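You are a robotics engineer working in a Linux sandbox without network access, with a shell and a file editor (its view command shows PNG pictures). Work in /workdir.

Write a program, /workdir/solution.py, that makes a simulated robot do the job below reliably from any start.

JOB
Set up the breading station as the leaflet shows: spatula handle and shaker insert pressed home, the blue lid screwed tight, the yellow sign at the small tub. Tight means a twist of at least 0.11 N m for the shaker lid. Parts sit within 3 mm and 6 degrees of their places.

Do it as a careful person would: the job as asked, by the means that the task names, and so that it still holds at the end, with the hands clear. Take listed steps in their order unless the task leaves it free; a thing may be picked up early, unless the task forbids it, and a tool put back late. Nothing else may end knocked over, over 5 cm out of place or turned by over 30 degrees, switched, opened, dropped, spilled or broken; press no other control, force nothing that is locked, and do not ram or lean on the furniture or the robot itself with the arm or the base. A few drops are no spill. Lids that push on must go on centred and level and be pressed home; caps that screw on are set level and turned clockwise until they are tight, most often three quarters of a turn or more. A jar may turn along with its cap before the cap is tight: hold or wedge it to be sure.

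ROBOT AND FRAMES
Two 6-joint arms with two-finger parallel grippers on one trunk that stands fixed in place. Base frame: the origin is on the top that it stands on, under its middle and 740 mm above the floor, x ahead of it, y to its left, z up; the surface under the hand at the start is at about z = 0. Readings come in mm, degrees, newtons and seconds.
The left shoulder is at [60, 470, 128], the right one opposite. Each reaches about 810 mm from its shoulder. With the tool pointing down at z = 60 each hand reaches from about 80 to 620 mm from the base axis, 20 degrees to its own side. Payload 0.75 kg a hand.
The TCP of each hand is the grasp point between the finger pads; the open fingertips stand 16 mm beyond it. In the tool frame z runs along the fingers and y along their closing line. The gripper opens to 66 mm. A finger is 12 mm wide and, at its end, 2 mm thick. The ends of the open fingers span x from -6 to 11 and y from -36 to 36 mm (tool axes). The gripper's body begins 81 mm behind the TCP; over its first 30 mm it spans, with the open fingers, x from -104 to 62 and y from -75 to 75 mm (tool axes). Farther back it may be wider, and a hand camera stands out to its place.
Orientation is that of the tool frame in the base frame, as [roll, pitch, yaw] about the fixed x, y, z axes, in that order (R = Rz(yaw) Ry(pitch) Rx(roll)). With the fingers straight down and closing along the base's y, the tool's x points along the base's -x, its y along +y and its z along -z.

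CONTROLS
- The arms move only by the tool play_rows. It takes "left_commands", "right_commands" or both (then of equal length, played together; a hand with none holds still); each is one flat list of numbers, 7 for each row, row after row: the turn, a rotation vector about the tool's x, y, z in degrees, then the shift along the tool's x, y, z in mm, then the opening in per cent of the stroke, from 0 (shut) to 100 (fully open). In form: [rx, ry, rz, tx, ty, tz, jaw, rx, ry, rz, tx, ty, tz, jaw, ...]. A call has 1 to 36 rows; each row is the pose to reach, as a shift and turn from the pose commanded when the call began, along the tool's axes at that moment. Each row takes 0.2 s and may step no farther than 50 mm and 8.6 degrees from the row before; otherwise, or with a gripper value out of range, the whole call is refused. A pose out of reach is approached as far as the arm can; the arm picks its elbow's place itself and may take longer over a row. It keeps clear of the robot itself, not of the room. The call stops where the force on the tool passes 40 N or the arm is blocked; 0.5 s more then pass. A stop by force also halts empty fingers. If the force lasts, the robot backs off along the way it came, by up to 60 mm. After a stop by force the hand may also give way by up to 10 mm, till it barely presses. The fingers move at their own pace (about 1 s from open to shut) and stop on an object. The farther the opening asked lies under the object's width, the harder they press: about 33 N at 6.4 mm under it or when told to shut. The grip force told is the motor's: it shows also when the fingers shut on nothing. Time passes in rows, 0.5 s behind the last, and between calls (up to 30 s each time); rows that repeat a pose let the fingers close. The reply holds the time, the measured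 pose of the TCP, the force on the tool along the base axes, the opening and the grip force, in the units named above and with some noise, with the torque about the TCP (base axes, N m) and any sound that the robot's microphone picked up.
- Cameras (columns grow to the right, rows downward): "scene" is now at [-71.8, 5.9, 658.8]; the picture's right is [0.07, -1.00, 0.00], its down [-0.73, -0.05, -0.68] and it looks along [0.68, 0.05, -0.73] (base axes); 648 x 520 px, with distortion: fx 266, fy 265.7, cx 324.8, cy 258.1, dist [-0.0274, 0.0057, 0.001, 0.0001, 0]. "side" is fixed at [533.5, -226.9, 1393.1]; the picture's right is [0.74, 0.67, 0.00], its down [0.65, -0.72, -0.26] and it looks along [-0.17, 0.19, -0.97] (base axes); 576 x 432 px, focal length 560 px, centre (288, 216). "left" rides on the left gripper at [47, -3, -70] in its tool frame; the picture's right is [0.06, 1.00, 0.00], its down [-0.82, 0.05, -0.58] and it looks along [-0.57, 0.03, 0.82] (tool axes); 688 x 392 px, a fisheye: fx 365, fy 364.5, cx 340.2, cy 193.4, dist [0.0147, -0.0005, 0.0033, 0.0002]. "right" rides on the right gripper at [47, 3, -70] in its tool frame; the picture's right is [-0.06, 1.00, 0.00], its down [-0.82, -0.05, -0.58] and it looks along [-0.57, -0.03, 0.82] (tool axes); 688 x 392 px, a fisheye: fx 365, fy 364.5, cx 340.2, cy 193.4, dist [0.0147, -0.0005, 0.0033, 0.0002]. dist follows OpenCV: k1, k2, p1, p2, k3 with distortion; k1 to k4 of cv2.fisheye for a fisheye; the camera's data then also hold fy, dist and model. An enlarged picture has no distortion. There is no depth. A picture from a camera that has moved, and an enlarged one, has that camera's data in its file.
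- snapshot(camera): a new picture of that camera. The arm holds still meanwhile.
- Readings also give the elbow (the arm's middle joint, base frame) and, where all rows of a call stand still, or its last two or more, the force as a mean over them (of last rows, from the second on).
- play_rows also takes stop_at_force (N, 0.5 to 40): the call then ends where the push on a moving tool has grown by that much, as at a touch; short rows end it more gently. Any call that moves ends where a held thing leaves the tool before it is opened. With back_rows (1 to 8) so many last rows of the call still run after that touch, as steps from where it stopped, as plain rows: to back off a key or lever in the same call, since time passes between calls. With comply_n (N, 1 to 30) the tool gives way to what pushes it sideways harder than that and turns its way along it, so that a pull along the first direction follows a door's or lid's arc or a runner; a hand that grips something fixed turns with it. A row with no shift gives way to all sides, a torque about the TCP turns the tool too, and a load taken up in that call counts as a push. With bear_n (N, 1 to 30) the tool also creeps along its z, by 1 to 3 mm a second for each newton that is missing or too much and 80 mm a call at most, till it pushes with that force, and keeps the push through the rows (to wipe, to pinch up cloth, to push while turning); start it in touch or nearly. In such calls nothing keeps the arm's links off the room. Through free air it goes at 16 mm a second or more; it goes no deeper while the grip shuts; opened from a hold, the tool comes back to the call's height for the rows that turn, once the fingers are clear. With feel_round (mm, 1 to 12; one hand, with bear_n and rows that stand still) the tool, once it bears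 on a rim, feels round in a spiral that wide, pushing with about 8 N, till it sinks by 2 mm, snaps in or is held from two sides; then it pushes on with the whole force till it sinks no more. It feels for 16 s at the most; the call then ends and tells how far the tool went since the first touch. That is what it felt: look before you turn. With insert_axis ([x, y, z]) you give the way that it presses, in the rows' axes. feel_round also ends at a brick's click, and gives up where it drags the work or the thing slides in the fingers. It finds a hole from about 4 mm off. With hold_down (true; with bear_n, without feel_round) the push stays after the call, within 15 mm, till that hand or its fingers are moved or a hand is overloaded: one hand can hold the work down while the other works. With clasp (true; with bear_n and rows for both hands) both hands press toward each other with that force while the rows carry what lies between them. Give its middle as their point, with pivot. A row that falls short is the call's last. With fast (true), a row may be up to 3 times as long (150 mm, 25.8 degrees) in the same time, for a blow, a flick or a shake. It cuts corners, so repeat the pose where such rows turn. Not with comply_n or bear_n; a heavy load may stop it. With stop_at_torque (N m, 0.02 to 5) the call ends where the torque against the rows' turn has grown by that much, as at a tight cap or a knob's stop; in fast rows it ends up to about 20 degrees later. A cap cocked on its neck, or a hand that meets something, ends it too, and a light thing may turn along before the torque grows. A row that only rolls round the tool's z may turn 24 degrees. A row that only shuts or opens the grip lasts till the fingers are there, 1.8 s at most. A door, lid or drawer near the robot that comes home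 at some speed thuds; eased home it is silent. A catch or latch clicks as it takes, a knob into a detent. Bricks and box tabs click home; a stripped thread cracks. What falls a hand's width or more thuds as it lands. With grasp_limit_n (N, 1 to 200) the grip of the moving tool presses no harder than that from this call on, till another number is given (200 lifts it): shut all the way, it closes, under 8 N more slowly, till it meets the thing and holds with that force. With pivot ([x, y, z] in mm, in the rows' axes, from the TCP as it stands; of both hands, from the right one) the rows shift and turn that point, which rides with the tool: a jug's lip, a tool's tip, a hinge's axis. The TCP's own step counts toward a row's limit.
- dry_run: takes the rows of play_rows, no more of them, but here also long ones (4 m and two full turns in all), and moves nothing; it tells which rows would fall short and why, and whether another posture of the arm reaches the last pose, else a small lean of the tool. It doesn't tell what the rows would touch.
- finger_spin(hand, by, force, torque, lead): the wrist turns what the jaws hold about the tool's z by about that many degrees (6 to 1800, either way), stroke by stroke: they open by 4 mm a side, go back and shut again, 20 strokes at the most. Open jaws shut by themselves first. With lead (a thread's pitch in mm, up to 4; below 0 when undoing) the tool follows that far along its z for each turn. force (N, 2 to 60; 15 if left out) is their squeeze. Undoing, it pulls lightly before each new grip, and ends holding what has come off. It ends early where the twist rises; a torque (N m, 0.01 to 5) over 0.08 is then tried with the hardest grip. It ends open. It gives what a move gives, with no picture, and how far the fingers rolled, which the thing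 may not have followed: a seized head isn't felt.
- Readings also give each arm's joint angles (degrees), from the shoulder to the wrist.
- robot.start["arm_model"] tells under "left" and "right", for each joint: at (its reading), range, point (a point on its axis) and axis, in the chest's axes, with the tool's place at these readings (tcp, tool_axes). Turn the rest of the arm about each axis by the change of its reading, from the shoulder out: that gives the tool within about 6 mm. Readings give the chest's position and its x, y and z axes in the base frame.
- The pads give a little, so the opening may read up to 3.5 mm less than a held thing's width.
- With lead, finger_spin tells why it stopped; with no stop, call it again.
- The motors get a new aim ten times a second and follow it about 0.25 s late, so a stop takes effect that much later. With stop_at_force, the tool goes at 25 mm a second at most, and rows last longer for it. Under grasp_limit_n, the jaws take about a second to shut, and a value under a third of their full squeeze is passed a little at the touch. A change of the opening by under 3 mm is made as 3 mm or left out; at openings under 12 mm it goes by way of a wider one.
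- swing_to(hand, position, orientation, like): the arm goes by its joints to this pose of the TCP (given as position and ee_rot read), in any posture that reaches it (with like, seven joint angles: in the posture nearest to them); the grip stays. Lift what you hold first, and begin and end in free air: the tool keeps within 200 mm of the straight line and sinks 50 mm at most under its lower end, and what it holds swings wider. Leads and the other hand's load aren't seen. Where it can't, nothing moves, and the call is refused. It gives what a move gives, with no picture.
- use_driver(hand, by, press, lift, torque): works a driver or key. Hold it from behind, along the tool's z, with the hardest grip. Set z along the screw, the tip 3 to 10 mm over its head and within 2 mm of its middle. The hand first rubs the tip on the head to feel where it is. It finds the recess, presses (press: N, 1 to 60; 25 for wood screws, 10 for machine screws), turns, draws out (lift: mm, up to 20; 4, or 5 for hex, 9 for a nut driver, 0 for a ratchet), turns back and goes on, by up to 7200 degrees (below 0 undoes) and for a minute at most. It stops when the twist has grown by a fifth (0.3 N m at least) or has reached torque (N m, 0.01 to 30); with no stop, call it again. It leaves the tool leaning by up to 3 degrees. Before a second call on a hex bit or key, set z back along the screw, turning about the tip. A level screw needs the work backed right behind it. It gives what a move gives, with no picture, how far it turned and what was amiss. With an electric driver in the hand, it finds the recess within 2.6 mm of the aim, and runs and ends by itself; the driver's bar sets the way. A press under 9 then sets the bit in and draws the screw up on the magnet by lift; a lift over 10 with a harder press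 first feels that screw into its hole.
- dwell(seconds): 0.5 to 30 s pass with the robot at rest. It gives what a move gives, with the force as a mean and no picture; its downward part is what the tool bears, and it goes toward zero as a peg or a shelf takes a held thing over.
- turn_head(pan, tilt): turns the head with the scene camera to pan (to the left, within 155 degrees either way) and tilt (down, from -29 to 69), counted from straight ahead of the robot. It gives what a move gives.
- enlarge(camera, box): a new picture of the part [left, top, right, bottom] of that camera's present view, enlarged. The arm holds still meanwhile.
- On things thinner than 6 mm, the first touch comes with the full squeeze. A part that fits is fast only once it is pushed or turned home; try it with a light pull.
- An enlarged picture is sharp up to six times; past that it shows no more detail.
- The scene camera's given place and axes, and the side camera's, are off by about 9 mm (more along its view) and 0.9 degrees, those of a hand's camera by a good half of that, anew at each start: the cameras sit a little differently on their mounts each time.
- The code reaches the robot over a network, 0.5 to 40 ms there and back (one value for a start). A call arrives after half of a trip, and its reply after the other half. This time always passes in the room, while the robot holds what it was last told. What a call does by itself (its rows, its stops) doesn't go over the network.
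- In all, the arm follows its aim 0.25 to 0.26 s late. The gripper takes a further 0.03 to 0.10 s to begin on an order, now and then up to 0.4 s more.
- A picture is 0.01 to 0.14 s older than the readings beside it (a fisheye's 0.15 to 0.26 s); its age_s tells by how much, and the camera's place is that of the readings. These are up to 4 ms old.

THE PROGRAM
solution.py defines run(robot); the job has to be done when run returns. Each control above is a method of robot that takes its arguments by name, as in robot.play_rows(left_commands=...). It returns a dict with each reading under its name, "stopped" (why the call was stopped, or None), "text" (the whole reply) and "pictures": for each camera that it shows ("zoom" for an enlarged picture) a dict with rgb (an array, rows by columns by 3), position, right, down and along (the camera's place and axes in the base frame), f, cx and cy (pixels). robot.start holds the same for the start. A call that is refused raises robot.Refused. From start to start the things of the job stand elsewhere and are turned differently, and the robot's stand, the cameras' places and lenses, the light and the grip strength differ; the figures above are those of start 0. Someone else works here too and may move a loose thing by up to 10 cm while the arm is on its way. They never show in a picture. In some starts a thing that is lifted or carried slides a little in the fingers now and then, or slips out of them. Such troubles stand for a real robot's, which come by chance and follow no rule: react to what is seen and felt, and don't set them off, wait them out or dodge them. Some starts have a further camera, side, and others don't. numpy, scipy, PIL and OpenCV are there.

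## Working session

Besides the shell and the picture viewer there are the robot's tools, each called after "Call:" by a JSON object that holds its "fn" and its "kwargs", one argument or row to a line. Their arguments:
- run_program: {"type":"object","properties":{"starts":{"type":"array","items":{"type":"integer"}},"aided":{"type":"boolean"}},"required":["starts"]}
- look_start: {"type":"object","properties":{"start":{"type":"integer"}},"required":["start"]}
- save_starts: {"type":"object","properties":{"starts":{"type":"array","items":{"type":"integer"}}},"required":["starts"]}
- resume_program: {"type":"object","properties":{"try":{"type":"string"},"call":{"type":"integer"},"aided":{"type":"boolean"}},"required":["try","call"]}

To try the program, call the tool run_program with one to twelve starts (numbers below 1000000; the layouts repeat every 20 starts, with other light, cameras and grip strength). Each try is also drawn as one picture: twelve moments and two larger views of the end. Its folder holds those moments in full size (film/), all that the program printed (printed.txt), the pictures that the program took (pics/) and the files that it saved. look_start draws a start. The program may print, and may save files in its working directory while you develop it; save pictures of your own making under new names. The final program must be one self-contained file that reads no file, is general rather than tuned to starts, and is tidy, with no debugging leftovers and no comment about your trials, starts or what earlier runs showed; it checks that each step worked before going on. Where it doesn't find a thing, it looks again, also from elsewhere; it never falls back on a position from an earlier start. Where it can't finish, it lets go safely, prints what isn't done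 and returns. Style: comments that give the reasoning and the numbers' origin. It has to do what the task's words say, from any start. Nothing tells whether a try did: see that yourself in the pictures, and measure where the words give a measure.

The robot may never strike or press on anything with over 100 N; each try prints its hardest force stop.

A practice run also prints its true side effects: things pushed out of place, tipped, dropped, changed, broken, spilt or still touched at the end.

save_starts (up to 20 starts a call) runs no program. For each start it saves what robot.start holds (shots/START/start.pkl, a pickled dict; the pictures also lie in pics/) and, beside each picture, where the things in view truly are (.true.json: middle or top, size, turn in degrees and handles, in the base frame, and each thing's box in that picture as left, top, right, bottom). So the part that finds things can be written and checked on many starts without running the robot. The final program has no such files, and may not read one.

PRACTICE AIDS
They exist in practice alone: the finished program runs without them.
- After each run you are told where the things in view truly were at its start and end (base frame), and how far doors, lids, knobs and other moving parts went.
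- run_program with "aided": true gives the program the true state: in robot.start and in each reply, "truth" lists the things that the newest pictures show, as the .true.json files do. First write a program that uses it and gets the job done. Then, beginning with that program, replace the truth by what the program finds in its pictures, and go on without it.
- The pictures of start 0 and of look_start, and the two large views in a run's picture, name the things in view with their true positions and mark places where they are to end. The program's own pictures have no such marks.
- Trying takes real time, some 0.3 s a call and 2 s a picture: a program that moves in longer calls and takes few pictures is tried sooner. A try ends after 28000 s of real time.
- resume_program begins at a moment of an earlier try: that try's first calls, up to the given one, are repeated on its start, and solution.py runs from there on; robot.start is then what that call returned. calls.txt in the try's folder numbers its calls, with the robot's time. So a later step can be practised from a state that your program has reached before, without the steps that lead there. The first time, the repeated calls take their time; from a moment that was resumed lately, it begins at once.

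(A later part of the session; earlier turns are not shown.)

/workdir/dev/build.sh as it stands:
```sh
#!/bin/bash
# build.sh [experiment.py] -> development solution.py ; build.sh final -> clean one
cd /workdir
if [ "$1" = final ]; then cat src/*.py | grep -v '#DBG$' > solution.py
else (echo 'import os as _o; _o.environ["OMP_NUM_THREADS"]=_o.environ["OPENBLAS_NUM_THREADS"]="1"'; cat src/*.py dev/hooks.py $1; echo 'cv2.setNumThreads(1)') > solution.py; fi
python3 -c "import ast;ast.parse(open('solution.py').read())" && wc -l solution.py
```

```bash
cd /workdir && ls src dev exp && wc -l src/* && dev/build.sh final && wc -l solution.py
```

```text
dev:
ba.py
ba_init.py
ba_show.py
bodies.pkl
build.sh
bundle.py
collect.py
collect2.py
collect3.py
collect4.py
crop.py
dim.json
drops.py
ends.py
err.pkl
err1.py
err2.py
err3.py
err4.py
err5.py
false_test.py
final_025.py
fing.py
found
hooks.py
ht.sh
hunt_test.py
lag.pkl
lay.py
lg.sh
lib.py
models_p.py
mos.py
rd.py
replay.py
rescue_test.py
rt.sh
sim.py
sub.py
sum.py
t1.py
t10.py
t11.py
t12.py
t13.py
t14.py
t2.py
t3.py
t4.py
t5.py
t6.py
t7.py
t8.py
t9.py

exp:
e1.py
e2.py
e3.py
e4.py
e5.py
e6.py
e7.py
e8.py

src:
a_geom.py
b_shapes.py
c_models.py
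d_vision.py
e_belief.py
f_arm.py
g_sight.py
gh_hunt.py
h_plan.py
i_scout.py
j_job.py
   158 src/a_geom.py
   111 src/b_shapes.py
   175 src/c_models.py
   297 src/d_vision.py
   125 src/e_belief.py
   182 src/f_arm.py
   242 src/g_sight.py
   146 src/gh_hunt.py
   396 src/h_plan.py
   274 src/i_scout.py
   561 src/j_job.py
  2667 total
2631 solution.py
2631 solution.py
```

```bash
cd /workdir && cat src/i_scout.py
```

```text
# ---------------------------------------------------------------------------------------------
# Moving about, and getting to know the place.
# ---------------------------------------------------------------------------------------------

CARGO = {"utensil tray": ["sifter", "shaker", "lid", "insert", "spatula head", "spatula handle"],
         "tub tray": ["large tub", "small tub", "yellow sign", "orange sign"]}
PARTS = list(itertools.chain(*CARGO.values()))
SURE_FIND, FAIR_FIND = 0.84, 0.76  # true finds nearly all have a merit over 0.8, chance ones under 0.72
HUNTS = 3  # for one lost part, each wider than the last, before it is given up
HEAD_POSES = [(5, 58), (20, 50), (-12, 50)]  # pan and tilt; the first has the whole work in the picture's middle


class Mover:
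    def __init__(self, robot):
        self.cell = Cell(robot)
        self.belief, self.planner, self.arms = self.cell.belief, Planner(self.cell), self.cell.arms

    def travel(self, arm, joints):
        """Takes an arm somewhere, with open fingers unless they hold something."""
        stations = self.planner.route(arm, joints)
        arm.jaw = arm.jaw if arm.load else STROKE
        stopped = arm.follow(stations, 30.0 if arm.load else 45.0)
        if stopped:
            raise Trouble(f"the {arm.name} arm was stopped on its way: {stopped}")

    @staticmethod
    def slide(arm, goal, step=15.0):
        stopped = arm.follow(arm.line(goal), step)
        if stopped:
            raise Trouble(f"the {arm.name} hand was stopped: {stopped}")

    @staticmethod
    def resting(arm):
        """Beside its shoulder an arm hides nothing and is in nobody's way."""
        side = np.sign(arm.model.shoulder[1])
        return arm.joints_for(tool_down(arm.model.shoulder + [110, 130 * side, 150], 40 * side))

    def is_resting(self, arm):
        return np.abs(arm.joints - self.resting(arm)).max() < 10

    def rest(self, *arms):
        """Of two arms, one may be in the other's way; that one then goes second."""
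        for arm in arms[:-1]:
            with contextlib.suppress(Trouble):
                self.rest(arm)
        for arm in arms[::-1]:
            if not self.is_resting(arm):
                self.travel(arm, self.resting(arm))

    @staticmethod
    def fingers(arm):
        return apply(arm.tool, block(40, arm.opening + 50, -45, TIP + 10))


class Scout(Mover):
    def __init__(self, robot):
        super().__init__(robot)
        self.memory = None, {}  # the head's whole picture at the last survey, and where the parts then were
        self.misses = collections.Counter()  # hunts in a row that did not find a part

    def clear_view(self):
        """Nothing is known yet, so the hands draw in and up, well over the tallest part (174 mm), before they swing aside."""
        for arm in self.arms.values():
            out = (arm.tool[:3, 3] - arm.model.shoulder) * [1, 1, 0]
            high = arm.model.shoulder * [1, 1, 0] + unit(out) * min(np.linalg.norm(out), 400) + 280 * Z
            arm.jaw = STROKE
            for joints in (arm.joints_for(pose(high, arm.tool[:3, :3])), self.resting(arm)):
                if arm.follow([joints], 45.0):
                    arm.follow([joints], 45.0)

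    def turn_head(self, pan, tilt):
        self.cell.call("turn_head", pan=pan, tilt=tilt)
        return self.cell.picture("scene")

    def find_furniture(self):
        """Finds board, leaflet and trays with what is on them; what is missing is sought again with the head turned."""
        known = self.belief.frames
        for head in HEAD_POSES:
            self.turn_head(*head)
            for name in ("board", "leaflet"):
                if name not in known:
                    self.locate(name, WORK_MIDDLE, 450)
            for _ in STANDS:
                self.find_tray([name for name in STANDS if name not in known])
            if all(name in known for name in FURNITURE):
                if head != HEAD_POSES[0]:
                    self.turn_head(*HEAD_POSES[0])
                return
        raise Trouble("not to be seen: " + ", ".join(name for name in FURNITURE if name not in known))

    def locate(self, name, middle, radius):
        """Seeks board, leaflet or a tray in the whole picture, and takes its pose from an enlarged one. Returns that, or None."""
        cell = self.cell
        best = cell.seek(cell.picture("scene"), name, middle, radius)
        if best:
            picture = cell.picture("scene", apply(best[1], THINGS[name].corners * 1.15))
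            fits = [cell.try_at(picture, name, best[1] @ pose(rotation=Z * flip), slack, slack / 2.7)
                    for slack in (4, 9) for flip in (0, 180)[:1 + (name in STANDS)]]
            best = max(fits, key=lambda fit: fit[0])
            if best[0] > GOOD_MATCH:
                cell.enter(picture, name, best[1])
                return picture
        return None

    def find_tray(self, trays):
        cell = self.cell
        rough = trays and cell.seek(cell.picture("scene"), trays[0], WORK_MIDDLE, 650)
        if not rough:
            return
        picture = cell.picture("scene", apply(rough[1], block(260, 350, 0, 60)))
        # From afar the trays look alike, and so do their ends; the stands and what stands in them tell.
        options = []
        for tray, flip in itertools.product(trays, (0, 180)):
            quality, place = cell.try_at(picture, tray, rough[1] @ pose(rotation=Z * flip), 5, 2)
            filled = np.mean([self.stand_for(picture, name, tray, place)[0] for name in CARGO[tray] if name in IN_STANDS])
            note(f"      {tray} {flip}: {quality:.2f} {filled:.2f}")  #DBG
            options.append((quality + filled / 2, tray, place))
        _, tray, place = max(options, key=lambda option: option[0])
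        cell.enter(picture, tray, place)
        for name in CARGO[tray]:
            if name in IN_STANDS:
                stand = self.stand_for(picture, name, tray, self.belief.pose(tray))[1]
                self.belief.put(name, Frame(tray, stand), scatter_of(1.2, 1.2, 0.6, 1.5, 1.5, 2))
                if cell.observe(picture, name) is not False:
                    continue
                self.belief.forget(name)
            found = cell.seek(picture, name, self.belief.pose(tray)[:3, 3], 190, tries=3)
            if found:
                cell.enter(picture, name, self.facing(name, found[1], self.belief.pose(tray)))

    def stand_for(self, picture, name, tray, place):
        """Of a tray's stands that fit a thing, the one that shows its colour best: (how well, the thing's pose on the tray)."""
        fitting = [pose((x, y, TRAY_FLOOR)) for x, y, width, _, _, wall in STANDS[tray]
                   if abs(width - 2 * wall - 2 * THINGS[name].high[0]) < 5]
        return max(((self.cell.colour_at(picture, name, place @ stand), stand) for stand in fitting), key=lambda option: option[0])

    @staticmethod
    def facing(name, place, like):
        """Of the poses that look the same, the one that is turned most like another."""
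        off = yaw_of(inverse(like) @ place)
        return place @ pose(rotation=Z * (wrap(off, THINGS[name].period or 1e-6) - off))

    def calibrate(self, arm):
        """Three views of known things in different postures tell the arm's errors to a few millimetres."""
        side, board = np.sign(arm.model.shoulder[1]), self.belief.pose("board")[:3, 3]
        tray = min(STANDS, key=lambda name: np.linalg.norm(self.belief.pose(name)[:3, 3] - arm.model.shoulder))
        for target, yaw, dip, distance, marks in ((board, -70, 42, 460, ["board"]), (board, -105, 35, 470, ["board"]),
                                                  (self.belief.pose(tray)[:3, 3], -25, 65, 360, [tray, *CARGO[tray][:2]])):
            self.travel(arm, arm.joints_for(self.planner.aimed(arm, target, yaw * side, dip, distance)))
            self.cell.look(arm.name, [arm.name, *marks])
            self.cell.look("scene", [arm.name], self.fingers(arm))
            note_state(self)  #DBG
        self.rest(arm)

    def track(self, support):
        """Board and trays are light and slide when a part rubs on them. Returns the picture that shows one, or None.
        One that has slid along an edge still fits by half, so the match has to be a good one."""
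        for slack in (8, 35):
            self.belief.loosen(support, scatter_of(slack, slack, 0, 0, 0, slack / 3.5))
            before = self.belief.pose(support)  #DBG
            picture = self.cell.picture("scene", self.cell.corners(support, 2 * slack))
            if self.cell.observe(picture, support, 0.6 if slack < 20 else 0.5):
                note(f"   tracked {support} {difference(before, self.belief.pose(support))[[0, 1, 5]].round(1)}")  #DBG
                return picture
        return None

    def relocate(self, support):
        return self.track(support) or self.locate(support, self.belief.pose(support)[:3, 3], 150)

    def survey(self, covered=()):
        """A part may have fallen, or someone else may have moved one. With both arms out of the way, looks whether each
        is where it is believed to be, and seeks those that are not."""
        cell, belief = self.cell, self.belief
        self.rest(*self.arms.values())
        for support in (*SUPPORTS, None):
            picture = support and self.relocate(support)
            for name in PARTS:
                if name not in belief.frames:
                    cell.lose(name)
                elif name not in (*cell.doubtful, *covered) and belief.root(name) == (support or name):
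                    belief.loosen(name, scatter_of(0.7, 0.7, 0, 0, 0, 0.7))
                    if not picture or cell.observe(picture, name) is False:
                        picture = None
                        if cell.observe(cell.picture("scene", cell.corners(name, 20)), name) is False:
                            cell.lose(name)
        whole = cell.picture("scene"), belief.pose("view")
        # What fell may hide what it fell on, so it comes first.
        for name in [name for name in cell.doubtful if self.misses[name] < HUNTS]:
            self.misses[name] = 0 if self.find(name, *whole) else self.misses[name] + 1
        if not cell.doubtful:
            self.memory = whole[0], {name: belief.pose(name) for name in PARTS}
        self.rest(*self.arms.values())

    def spots(self, name, picture, eye, near):
        """Where in the head's whole picture a thing may be. Returns how likely each pixel is the thing's, and spots of the
        table with the doubt about each (mm), likeliest first. Since the last survey only what has moved shows a change."""
        (before, poses), view = self.memory, inverse(eye)
        changed, left = np.ones(picture.size[::-1], np.float32), np.zeros(picture.size[::-1], np.uint8)
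        if before:
            change = np.linalg.norm(picture.colour - before.colour, axis=2)
            changed = np.clip(change / (3 * np.median(change)) - 1, 0, 1)  # the median is the grain
            outline = cv2.convexHull(picture.project(apply(view @ poses[name], THINGS[name].corners)).astype(np.int32))
            left = cv2.dilate(cv2.fillConvexPoly(left, outline, 1), np.ones((5, 5)))
        likely = np.where(left, 0.6, changed) * (picture.tinted(TINTS[name]) if name in TINTS else 1)
        size = np.sort(THINGS[name].high - THINGS[name].low)[1:].mean()
        heat = cv2.GaussianBlur(np.float32(likely * np.where(left, 0.2, 1)), (0, 0), size * picture.focal[0] / 2100)
        grid = np.array(np.meshgrid(np.arange(60, 700, 4), np.arange(-700, 700, 4), 0)).reshape(3, -1).T
        heat = View.at(heat, picture.project(apply(view, grid)))
        # What shows no change is hidden, most likely near where it was last.
        merit, out = (heat + 0.02) / (1 + (np.linalg.norm(grid[:, :2] - near[:2], axis=1) / 200) ** 2), []
        for rank in range(4 + 3 * self.misses[name]):
            # What was only knocked a little shows hardly any change either, so its last place comes second.
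            beside = np.linalg.norm(grid[:, :2] - near[:2], axis=1) < 20
            best = (merit * beside if rank == 1 and merit[beside].any() else merit).argmax()
            out.append((grid[best].astype(float), 8 + THINGS[name].high.max() / 6 if heat[best] > 0.1 else 45))
            merit = merit * (np.linalg.norm(grid - grid[best], axis=1) > 70)
        return likely, out

    def close_views(self, name, spot):
        """Views of a spot by the head's camera, and by the hands' from two other sides, or more after a hunt has failed."""
        cell, reach = self.cell, max(THINGS[name].high - THINGS[name].low) + 100
        around = spot + block(reach, reach, 0, 70)
        self.rest(*self.arms.values())
        views, eyes = [cell.keep(cell.picture("scene", around), name)], []
        for _ in range(2 + self.misses[name]):
            outlooks = [(*self.planner.outlook(arm, around, (35, 50, 65), eyes), arm) for arm in self.arms.values()]
            _, joints, arm = min(outlooks, key=lambda outlook: outlook[0])
            if joints is not None:
                with contextlib.suppress(Trouble):
                    self.rest(cell.other(arm))
                    self.travel(arm, joints)
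                    picture = cell.picture(arm.name)
                    for support in SUPPORTS:
                        cell.observe(picture, support)
                    views.append(cell.keep(picture, name))
                    eyes.append(self.belief.pose("view")[:3, 3])
        return views

    def find(self, name, picture, eye):
        """Seeks a thing that may lie anyhow, spot by spot, and enters it. A fair find, as a milky tub may give, counts
        only if no spot gives a sure one. Returns whether it was found."""
        cell, belief = self.cell, self.belief
        note(f"   FIND {name}")  #DBG
        self.rest(*self.arms.values())
        last = belief.pose(name if name in belief.frames else next(tray for tray in CARGO if name in CARGO[tray]))
        likely, spots = self.spots(name, picture, eye, last[:3, 3])
        whole, best = View(picture, eye, apply(inverse(eye), cell.screens(name, None)), likely), (FAIR_FIND - 0.04 * self.misses[name], None)
        for spot, spread in spots:
            hunt = Hunt(name, whole, self.close_views(name, spot), self.misses[name])
            for guess in hunt.guesses(spot, spread) + [place for place in (last, self.memory[1].get(name)) if place is not None]:
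                merit, place = hunt.judge(guess)
                # It rests on something and lies in nothing.
                gap = least_gap(apply(place, THINGS[name].blocks), self.planner.obstacles(but=cell.doubtful))
                note(f"      hunt {name} spot {spot} {spread:.0f}: q {merit:.2f} gap {gap:.1f} at {apply(place, THINGS[name].middle).round()} tilt {tilt_of(place):.0f} pat {hunt.pattern(place):.2f} {hunt.pattern(THINGS[name].upside_down(place)):.2f}")  #DBG
                if merit - 0.1 * (abs(gap) > 7) > best[0]:
                    best = merit - 0.1 * (abs(gap) > 7), hunt.right_way_up(place)
            if best[0] > SURE_FIND:
                break
        if best[1] is None:
            return False
        place = self.facing(name, best[1], last)
        riders = [other for other in belief.things() if belief.frames[other].parent == name]
        for rider in riders:
            belief.hang(rider, None)
        lever = carried(-place[:3, :3] @ THINGS[name].middle)
        belief.put(name, Frame("board", inverse(belief.pose("board")) @ place), np.zeros((6, 6)))
        belief.hang(name, None)
        belief.loosen(name, lever @ scatter_of(1.2, 1.2, 1.2, 1.5, 1.5, 1.5) @ lever.T)
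        belief.hang(name, cell.support_at(apply(place, THINGS[name].middle)))
        cell.doubtful.remove(name)
        note_found(self, name, best[0])  #DBG
        return True
```

```bash
cd /workdir && cat src/g_sight.py
```

```text
# ---------------------------------------------------------------------------------------------
# Sight: taking pictures, following known things in them, and seeking things that are not known.
# ---------------------------------------------------------------------------------------------

GOOD_MATCH = 0.45  # true matches mostly reach 0.5 to 0.9, chance ones stay under 0.37
SUPPORTS = {"board": BOARD_TOP, "utensil tray": TRAY_FLOOR, "tub tray": TRAY_FLOOR}
FURNITURE = (*SUPPORTS, "leaflet")
SIGNS = ("yellow sign", "orange sign")
IN_STANDS = ("spatula head", "spatula handle", *SIGNS)  # these may lean a little
WORK_MIDDLE = np.array([400.0, 0, 0])  # of the table's part that the arms reach


class Cell:
    """The robot with its belief."""

    def __init__(self, robot):
        self.robot, self.belief, self.at_rest, self.sounds = robot, Belief(), True, ""
        self.doubtful = []  # things that are no longer where the belief has them, in the order in which they went
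        self.arms = {name: Arm(self, name) for name in ("left", "right")}
        self.lenses = {name: Lens(robot.start["pictures"][name]) for name in ("scene", "left", "right")}
        self.belief.put("head", Frame(None, self.lenses["scene"].stated), np.zeros((6, 6)))
        self.belief.put("scene camera", Frame("head", np.eye(4)), scatter_of(6, 6, 10, 0.7, 0.7, 0.7))

    def call(self, control, **arguments):
        try:
            reply = getattr(self.robot, control)(**arguments)
        except self.robot.Refused as refusal:
            raise Trouble(f"{control} was refused: {refusal}") from refusal
        for arm in self.arms.values():
            before = arm.linkage.reading
            arm.take(reply)
            # What the error model leaves out grows with the way that the joints have gone.
            way = np.abs(arm.linkage.reading - before).sum()
            self.belief.loosen(arm.name, way / 100 * scatter_of(0.04, 0.04, 0.04, 0.08, 0.08, 0.08, 0, 0))
        self.at_rest = control == "dwell"
        self.sounds += str(reply.get("heard", ""))
        return reply

    def check_loads(self):
        """Fingers that have shut farther than on their load have lost it. Till it is found again the belief has it
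        on the ground straight below."""
        for arm in self.arms.values():
            name = arm.load
            if name and arm.opening < max(arm.held_at - 4, arm.held_at / 2):
                self.belief.hang(name, None)
                corners = self.corners(name)
                self.belief.frames[name].local[2, 3] -= corners[:, 2].min() - self.ground(corners).max()
                self.lose(name)
                raise Trouble(f"the {name} slipped out of the fingers")

    def lose(self, name):
        if name not in self.doubtful:
            self.doubtful.append(name)

    def other(self, arm):
        return self.arms["left" if arm.name == "right" else "right"]

    def picture(self, camera, around=None):
        """A picture, enlarged about some points if they are given; its pose is the belief's frame "view"."""
        if not self.at_rest:
            self.call("dwell", seconds=0.5)  # the arm still creeps by half a millimetre when a move returns
            self.check_loads()
        box = None if around is None else self.box(camera, around)
        if box is None:
            picture = Picture(self.robot.snapshot(camera=camera)["pictures"][camera])
        else:
            picture = Picture(self.robot.enlarge(camera=camera, box=box)["pictures"]["zoom"])
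        if camera == "scene" and box is None:
            self.belief.frames["head"].local = picture.stated
        nominal = self.belief.pose("head") if camera == "scene" else self.arms[camera].reading @ self.arms[camera].mount
        aim = pose(rotation=(inverse(nominal) @ picture.stated)[:3, :3])
        shake = (0.05, 0.01) if camera == "scene" else (0.25, 0.07)
        self.belief.put("view", Frame(camera + " camera", aim), scatter_of(*np.repeat(shake, 3)))
        note_picture(self, camera, picture)  #DBG
        return picture

    def box(self, camera, points):
        lens, local = self.lenses[camera], apply(inverse(self.belief.pose(camera + " camera")), points)
        pixels = lens.project(local)
        half = np.maximum(np.ptp(pixels, axis=0) / 2 + 6, lens.size.min() / 12)
        if local[:, 2].min() < 20 or half.max() > 0.45 * lens.size.min():
            return None
        middle = np.clip((pixels.min(0) + pixels.max(0)) / 2, half, lens.size - half)
        return np.r_[middle - half, middle + half].tolist()

    def corners(self, name, margin=0.0):
        thing = THINGS[name]
        return apply(self.belief.pose(name), thing.corners + margin * np.sign(thing.corners - thing.middle))

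    def screens(self, but, behind):
        """Faces of all that may hide something, but for one thing or pair of fingers and the arm behind the camera."""
        faces = [apply(self.belief.pose(name), THINGS[name].shape.faces) for name in self.belief.things()
                 if name != but and name not in self.doubtful]
        for arm in self.arms.values():
            if arm.name != but:
                faces.append(apply(arm.tool, finger_shape(arm.opening).faces))
            if arm is not behind:
                faces.append(faces_of(arm.blocks(arm.joints, arm.opening)[1]))
        return np.concatenate(faces)

    def screens_in_view(self, but):
        behind = next((arm for arm in self.arms.values() if self.belief.rides_on("view", arm.name)), None)
        return apply(inverse(self.belief.pose("view")), self.screens(but, behind))

    def keep(self, picture, name):
        """The newest picture as a view in which to hunt for a thing."""
        likely = picture.tinted(TINTS[name]) if name in TINTS else np.full(picture.size[::-1], 0.2)
        return View(picture, self.belief.pose("view"), self.screens_in_view(name), likely)

    def fit(self, picture, name, narrow=False):
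        """Matches a thing, or a hand's fingers, near where the belief has it. Returns the match and what learn needs."""
        shape = finger_shape(self.arms[name].opening) if name in self.arms else THINGS[name].shape
        place, slope = self.belief.relative(name, "view")
        # No shape is exact, so each view of it has a small error of its own.
        own = (0.35, 0.4) if name in self.arms else (1.2, 0.3) if name in (*STANDS, "leaflet") else (0.15, 0.12)
        scatter = slope @ self.belief.covariance @ slope.T + scatter_of(*np.repeat(own, 3))
        if narrow:
            found = Match(picture, shape, place, scatter, self.screens_in_view(name), np.zeros(6))
        else:
            found = match(picture, shape, place, scatter, self.screens_in_view(name))
        note_match(self, picture, name, found, place)  #DBG
        return found, slope, scatter

    def observe(self, picture, name, least=GOOD_MATCH):
        """Learns from a thing in a picture. True if it is there, False if it is not, None if the picture cannot tell."""
        found, slope, scatter = self.fit(picture, name)
        if found is None or found.count < 25:
            return None
        if found.merit < least - 0.01 or found.surprise > 40:
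            return False
        self.belief.learn(slope, scatter, found.information, found.evidence)
        return True

    def look(self, camera, names, around=None):
        picture = self.picture(camera, around)
        return {name: self.observe(picture, name) for name in names if name in self.belief.frames}

    def is_over(self, support, points):
        if support not in self.belief.frames:
            return np.zeros(len(points), bool)
        return (np.abs(apply(inverse(self.belief.pose(support)), points)[:, :2]) < THINGS[support].high[:2]).all(1)

    def support_at(self, point):
        return next((name for name in SUPPORTS if self.is_over(name, point[None])[0]), None)

    def ground(self, points):
        """Height of the table, tray or board at some points."""
        return np.max([level * self.is_over(name, points) for name, level in SUPPORTS.items()], axis=0)

    def candidates(self, picture, name, middle, radius):
        """Upright poses within a circle of the table where a thing's colour and outline fit the picture.
        Each comes with its score and with the coarseness of the grid that was tried."""
        thing, view = THINGS[name], inverse(self.belief.pose("view"))
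        pixel = apply(view, np.r_[middle[:2], 0])[2] / picture.focal[0]
        cell = int(2 ** np.clip(np.round(np.log2(np.sort(thing.high - thing.low)[1] / pixel / 16)), 1, 4))
        pitch = cell * pixel
        ticks = np.arange(-radius, radius + 1, pitch)
        grid = np.array(np.meshgrid(ticks, ticks, 0)).reshape(3, -1).T
        grid = grid[np.linalg.norm(grid, axis=1) <= radius] + np.r_[middle[:2], 0]
        ground = self.ground(grid)
        if name in FURNITURE:
            grid = grid[(ground == 0) & (np.abs(grid[:, 0] - WORK_MIDDLE[0]) < 300)]
        else:
            grid[:, 2] = ground
        grid = grid[picture.inside(picture.project(apply(view, grid + thing.middle)))]
        if name in TINTS and len(grid):
            spots = np.outer([0.2, 0.5, 0.8], Z) * thing.high[2]
            pixels = picture.project(apply(view, grid[:, None] + spots))
            tint = cv2.blur(picture.tinted(TINTS[name]), (3 * cell,) * 2 if name in FURNITURE else (3, 3))
            grid = grid[tint[tuple(np.clip(pixels, 0, picture.size - 1).astype(int).T[::-1])].max(0) > 0.3]
        turns = int(np.radians(thing.period) * np.linalg.norm(thing.high[:2]) / 1.25 / pitch) + 1
        found = []
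        for yaw in np.arange(turns if len(grid) else 0) * thing.period / turns:
            turned, anchor = pose(rotation=Z * yaw), np.median(grid, axis=0)
            place = view @ shifted(turned, anchor)
            outline = Outline(picture, thing.shape, place, np.zeros((0, 4, 3)), count=120, margin=-500)
            if len(outline.points) < 12:
                continue
            shifts = (grid - anchor) @ view[:3, :3].T
            better = np.argsort(-outline.slid_scores(place, shifts, cell, every=4))[:100 + len(grid) // 20]
            scores = outline.slid_scores(place, shifts[better], cell)
            found += [(scores[k], shifted(turned, grid[better[k]]), (pitch, thing.period / turns)) for k in np.argsort(-scores)[:12]]
        return found

    def seek(self, picture, name, middle, radius, tries=4):
        """The best pose for a thing in a picture as (quality, pose), or None. The belief is left as it was."""
        found = sorted(self.candidates(picture, name, middle, radius), key=lambda candidate: -candidate[0])
        tried, best = [], None
        for score, guess, (pitch, step) in found:
            corners = apply(guess, THINGS[name].corners)
            if any(np.linalg.norm(corners - other, axis=1).max() < 3 * pitch for other in tried) or self.taken(name, guess, 1.5 * pitch):
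                continue
            if len(tried) == tries or (best and score < 0.75 * found[0][0]):
                break
            tried.append(corners)
            fit = self.try_at(picture, name, guess, pitch, step)
            note(f"      seek {name} {guess[:3, 3].round()} {yaw_of(guess):.0f} {score:.2f} -> {fit[0]:.2f}")  #DBG
            if fit[0] > (best[0] if best else GOOD_MATCH):
                best = fit
        return best

    def try_at(self, picture, name, guess, shift, yaw):
        """Quality and pose of a thing's best match near a guess that may be off by some shift and yaw."""
        known, view = self.belief.traced("view")
        # The guess takes up the camera's error across the table, but not that of its height and tilt.
        slope = np.diag([0, 0, 1, 1, 1, 0]) @ carried(guess[:3, 3] - known[:3, 3]) @ view
        scatter = slope @ self.belief.covariance @ slope.T + scatter_of(0.7 * shift, 0.7 * shift, 1, 1, 1, 0.7 * yaw + 0.1)
        place = inverse(known) @ guess
        fit = match(picture, THINGS[name].shape, place, in_axes(known).T @ scatter @ in_axes(known), self.screens_in_view(name), keep=1)
        return (0.0, guess) if fit is None or fit.count < 25 else (fit.quality, known @ moved(place, fit.step))

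    def colour_at(self, picture, name, place):
        """0 to 1: how far the picture has a thing's colour where its upper half would be."""
        spots = apply(inverse(self.belief.pose("view")) @ place, np.outer([0.6, 0.7, 0.8, 0.9], Z) * THINGS[name].high[2])
        return float(picture.sample(picture.tinted(TINTS[name]), picture.project(spots)[None]).mean())

    def taken(self, name, place, slack):
        """Whether a thing at this pose would lie in another one; trays, board and leaflet don't share any ground."""
        if name in FURNITURE:
            others = [apply(self.belief.pose(other), THINGS[other].corners * [1, 1, 50]) for other in self.belief.things()
                      if other != name and other in FURNITURE]
            return bool(others) and least_gap(apply(place, THINGS[name].corners * [1, 1, 50])[None], np.array(others)) < -10 - slack
        others = self.belief.blocks([other for other in self.belief.things() if other not in (name, *SUPPORTS, *self.doubtful)])
        return len(others) > 0 and least_gap(apply(place, THINGS[name].blocks), others) < -4 - slack

    def enter(self, picture, name, place):
        """Puts a thing that was found into the belief, as well known as the picture shows it and resting on its ground."""
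        view = self.belief.pose("view")
        self.belief.put(name, Frame("view", inverse(view) @ place), scatter_of(8, 8, 15, 2, 2, 2))
        found, slope, scatter = self.fit(picture, name, narrow=True)
        if found.count:
            self.belief.learn(slope, scatter, found.information, found.evidence)
        self.belief.hang(name, None)
        place = self.belief.pose(name)
        height = 0 if name in FURNITURE else self.ground(place[None, :3, 3])[0]
        play = (0.2, 0.05, 0.05) if name in FURNITURE else (0.6, 1.5, 1.5) if name in IN_STANDS else (0.6, 0.3, 0.3)
        self.belief.assume(name, None, flat_pose(*place[:2, 3], height, yaw_of(place)), scatter_of(1e3, 1e3, *play, 1e3))
        if name not in FURNITURE:
            self.belief.hang(name, self.support_at(place[:3, 3]))
        note(f"   enter {name} {self.belief.pose(name)[:3, 3].round(1)} {yaw_of(self.belief.pose(name)):.1f}")  #DBG
```

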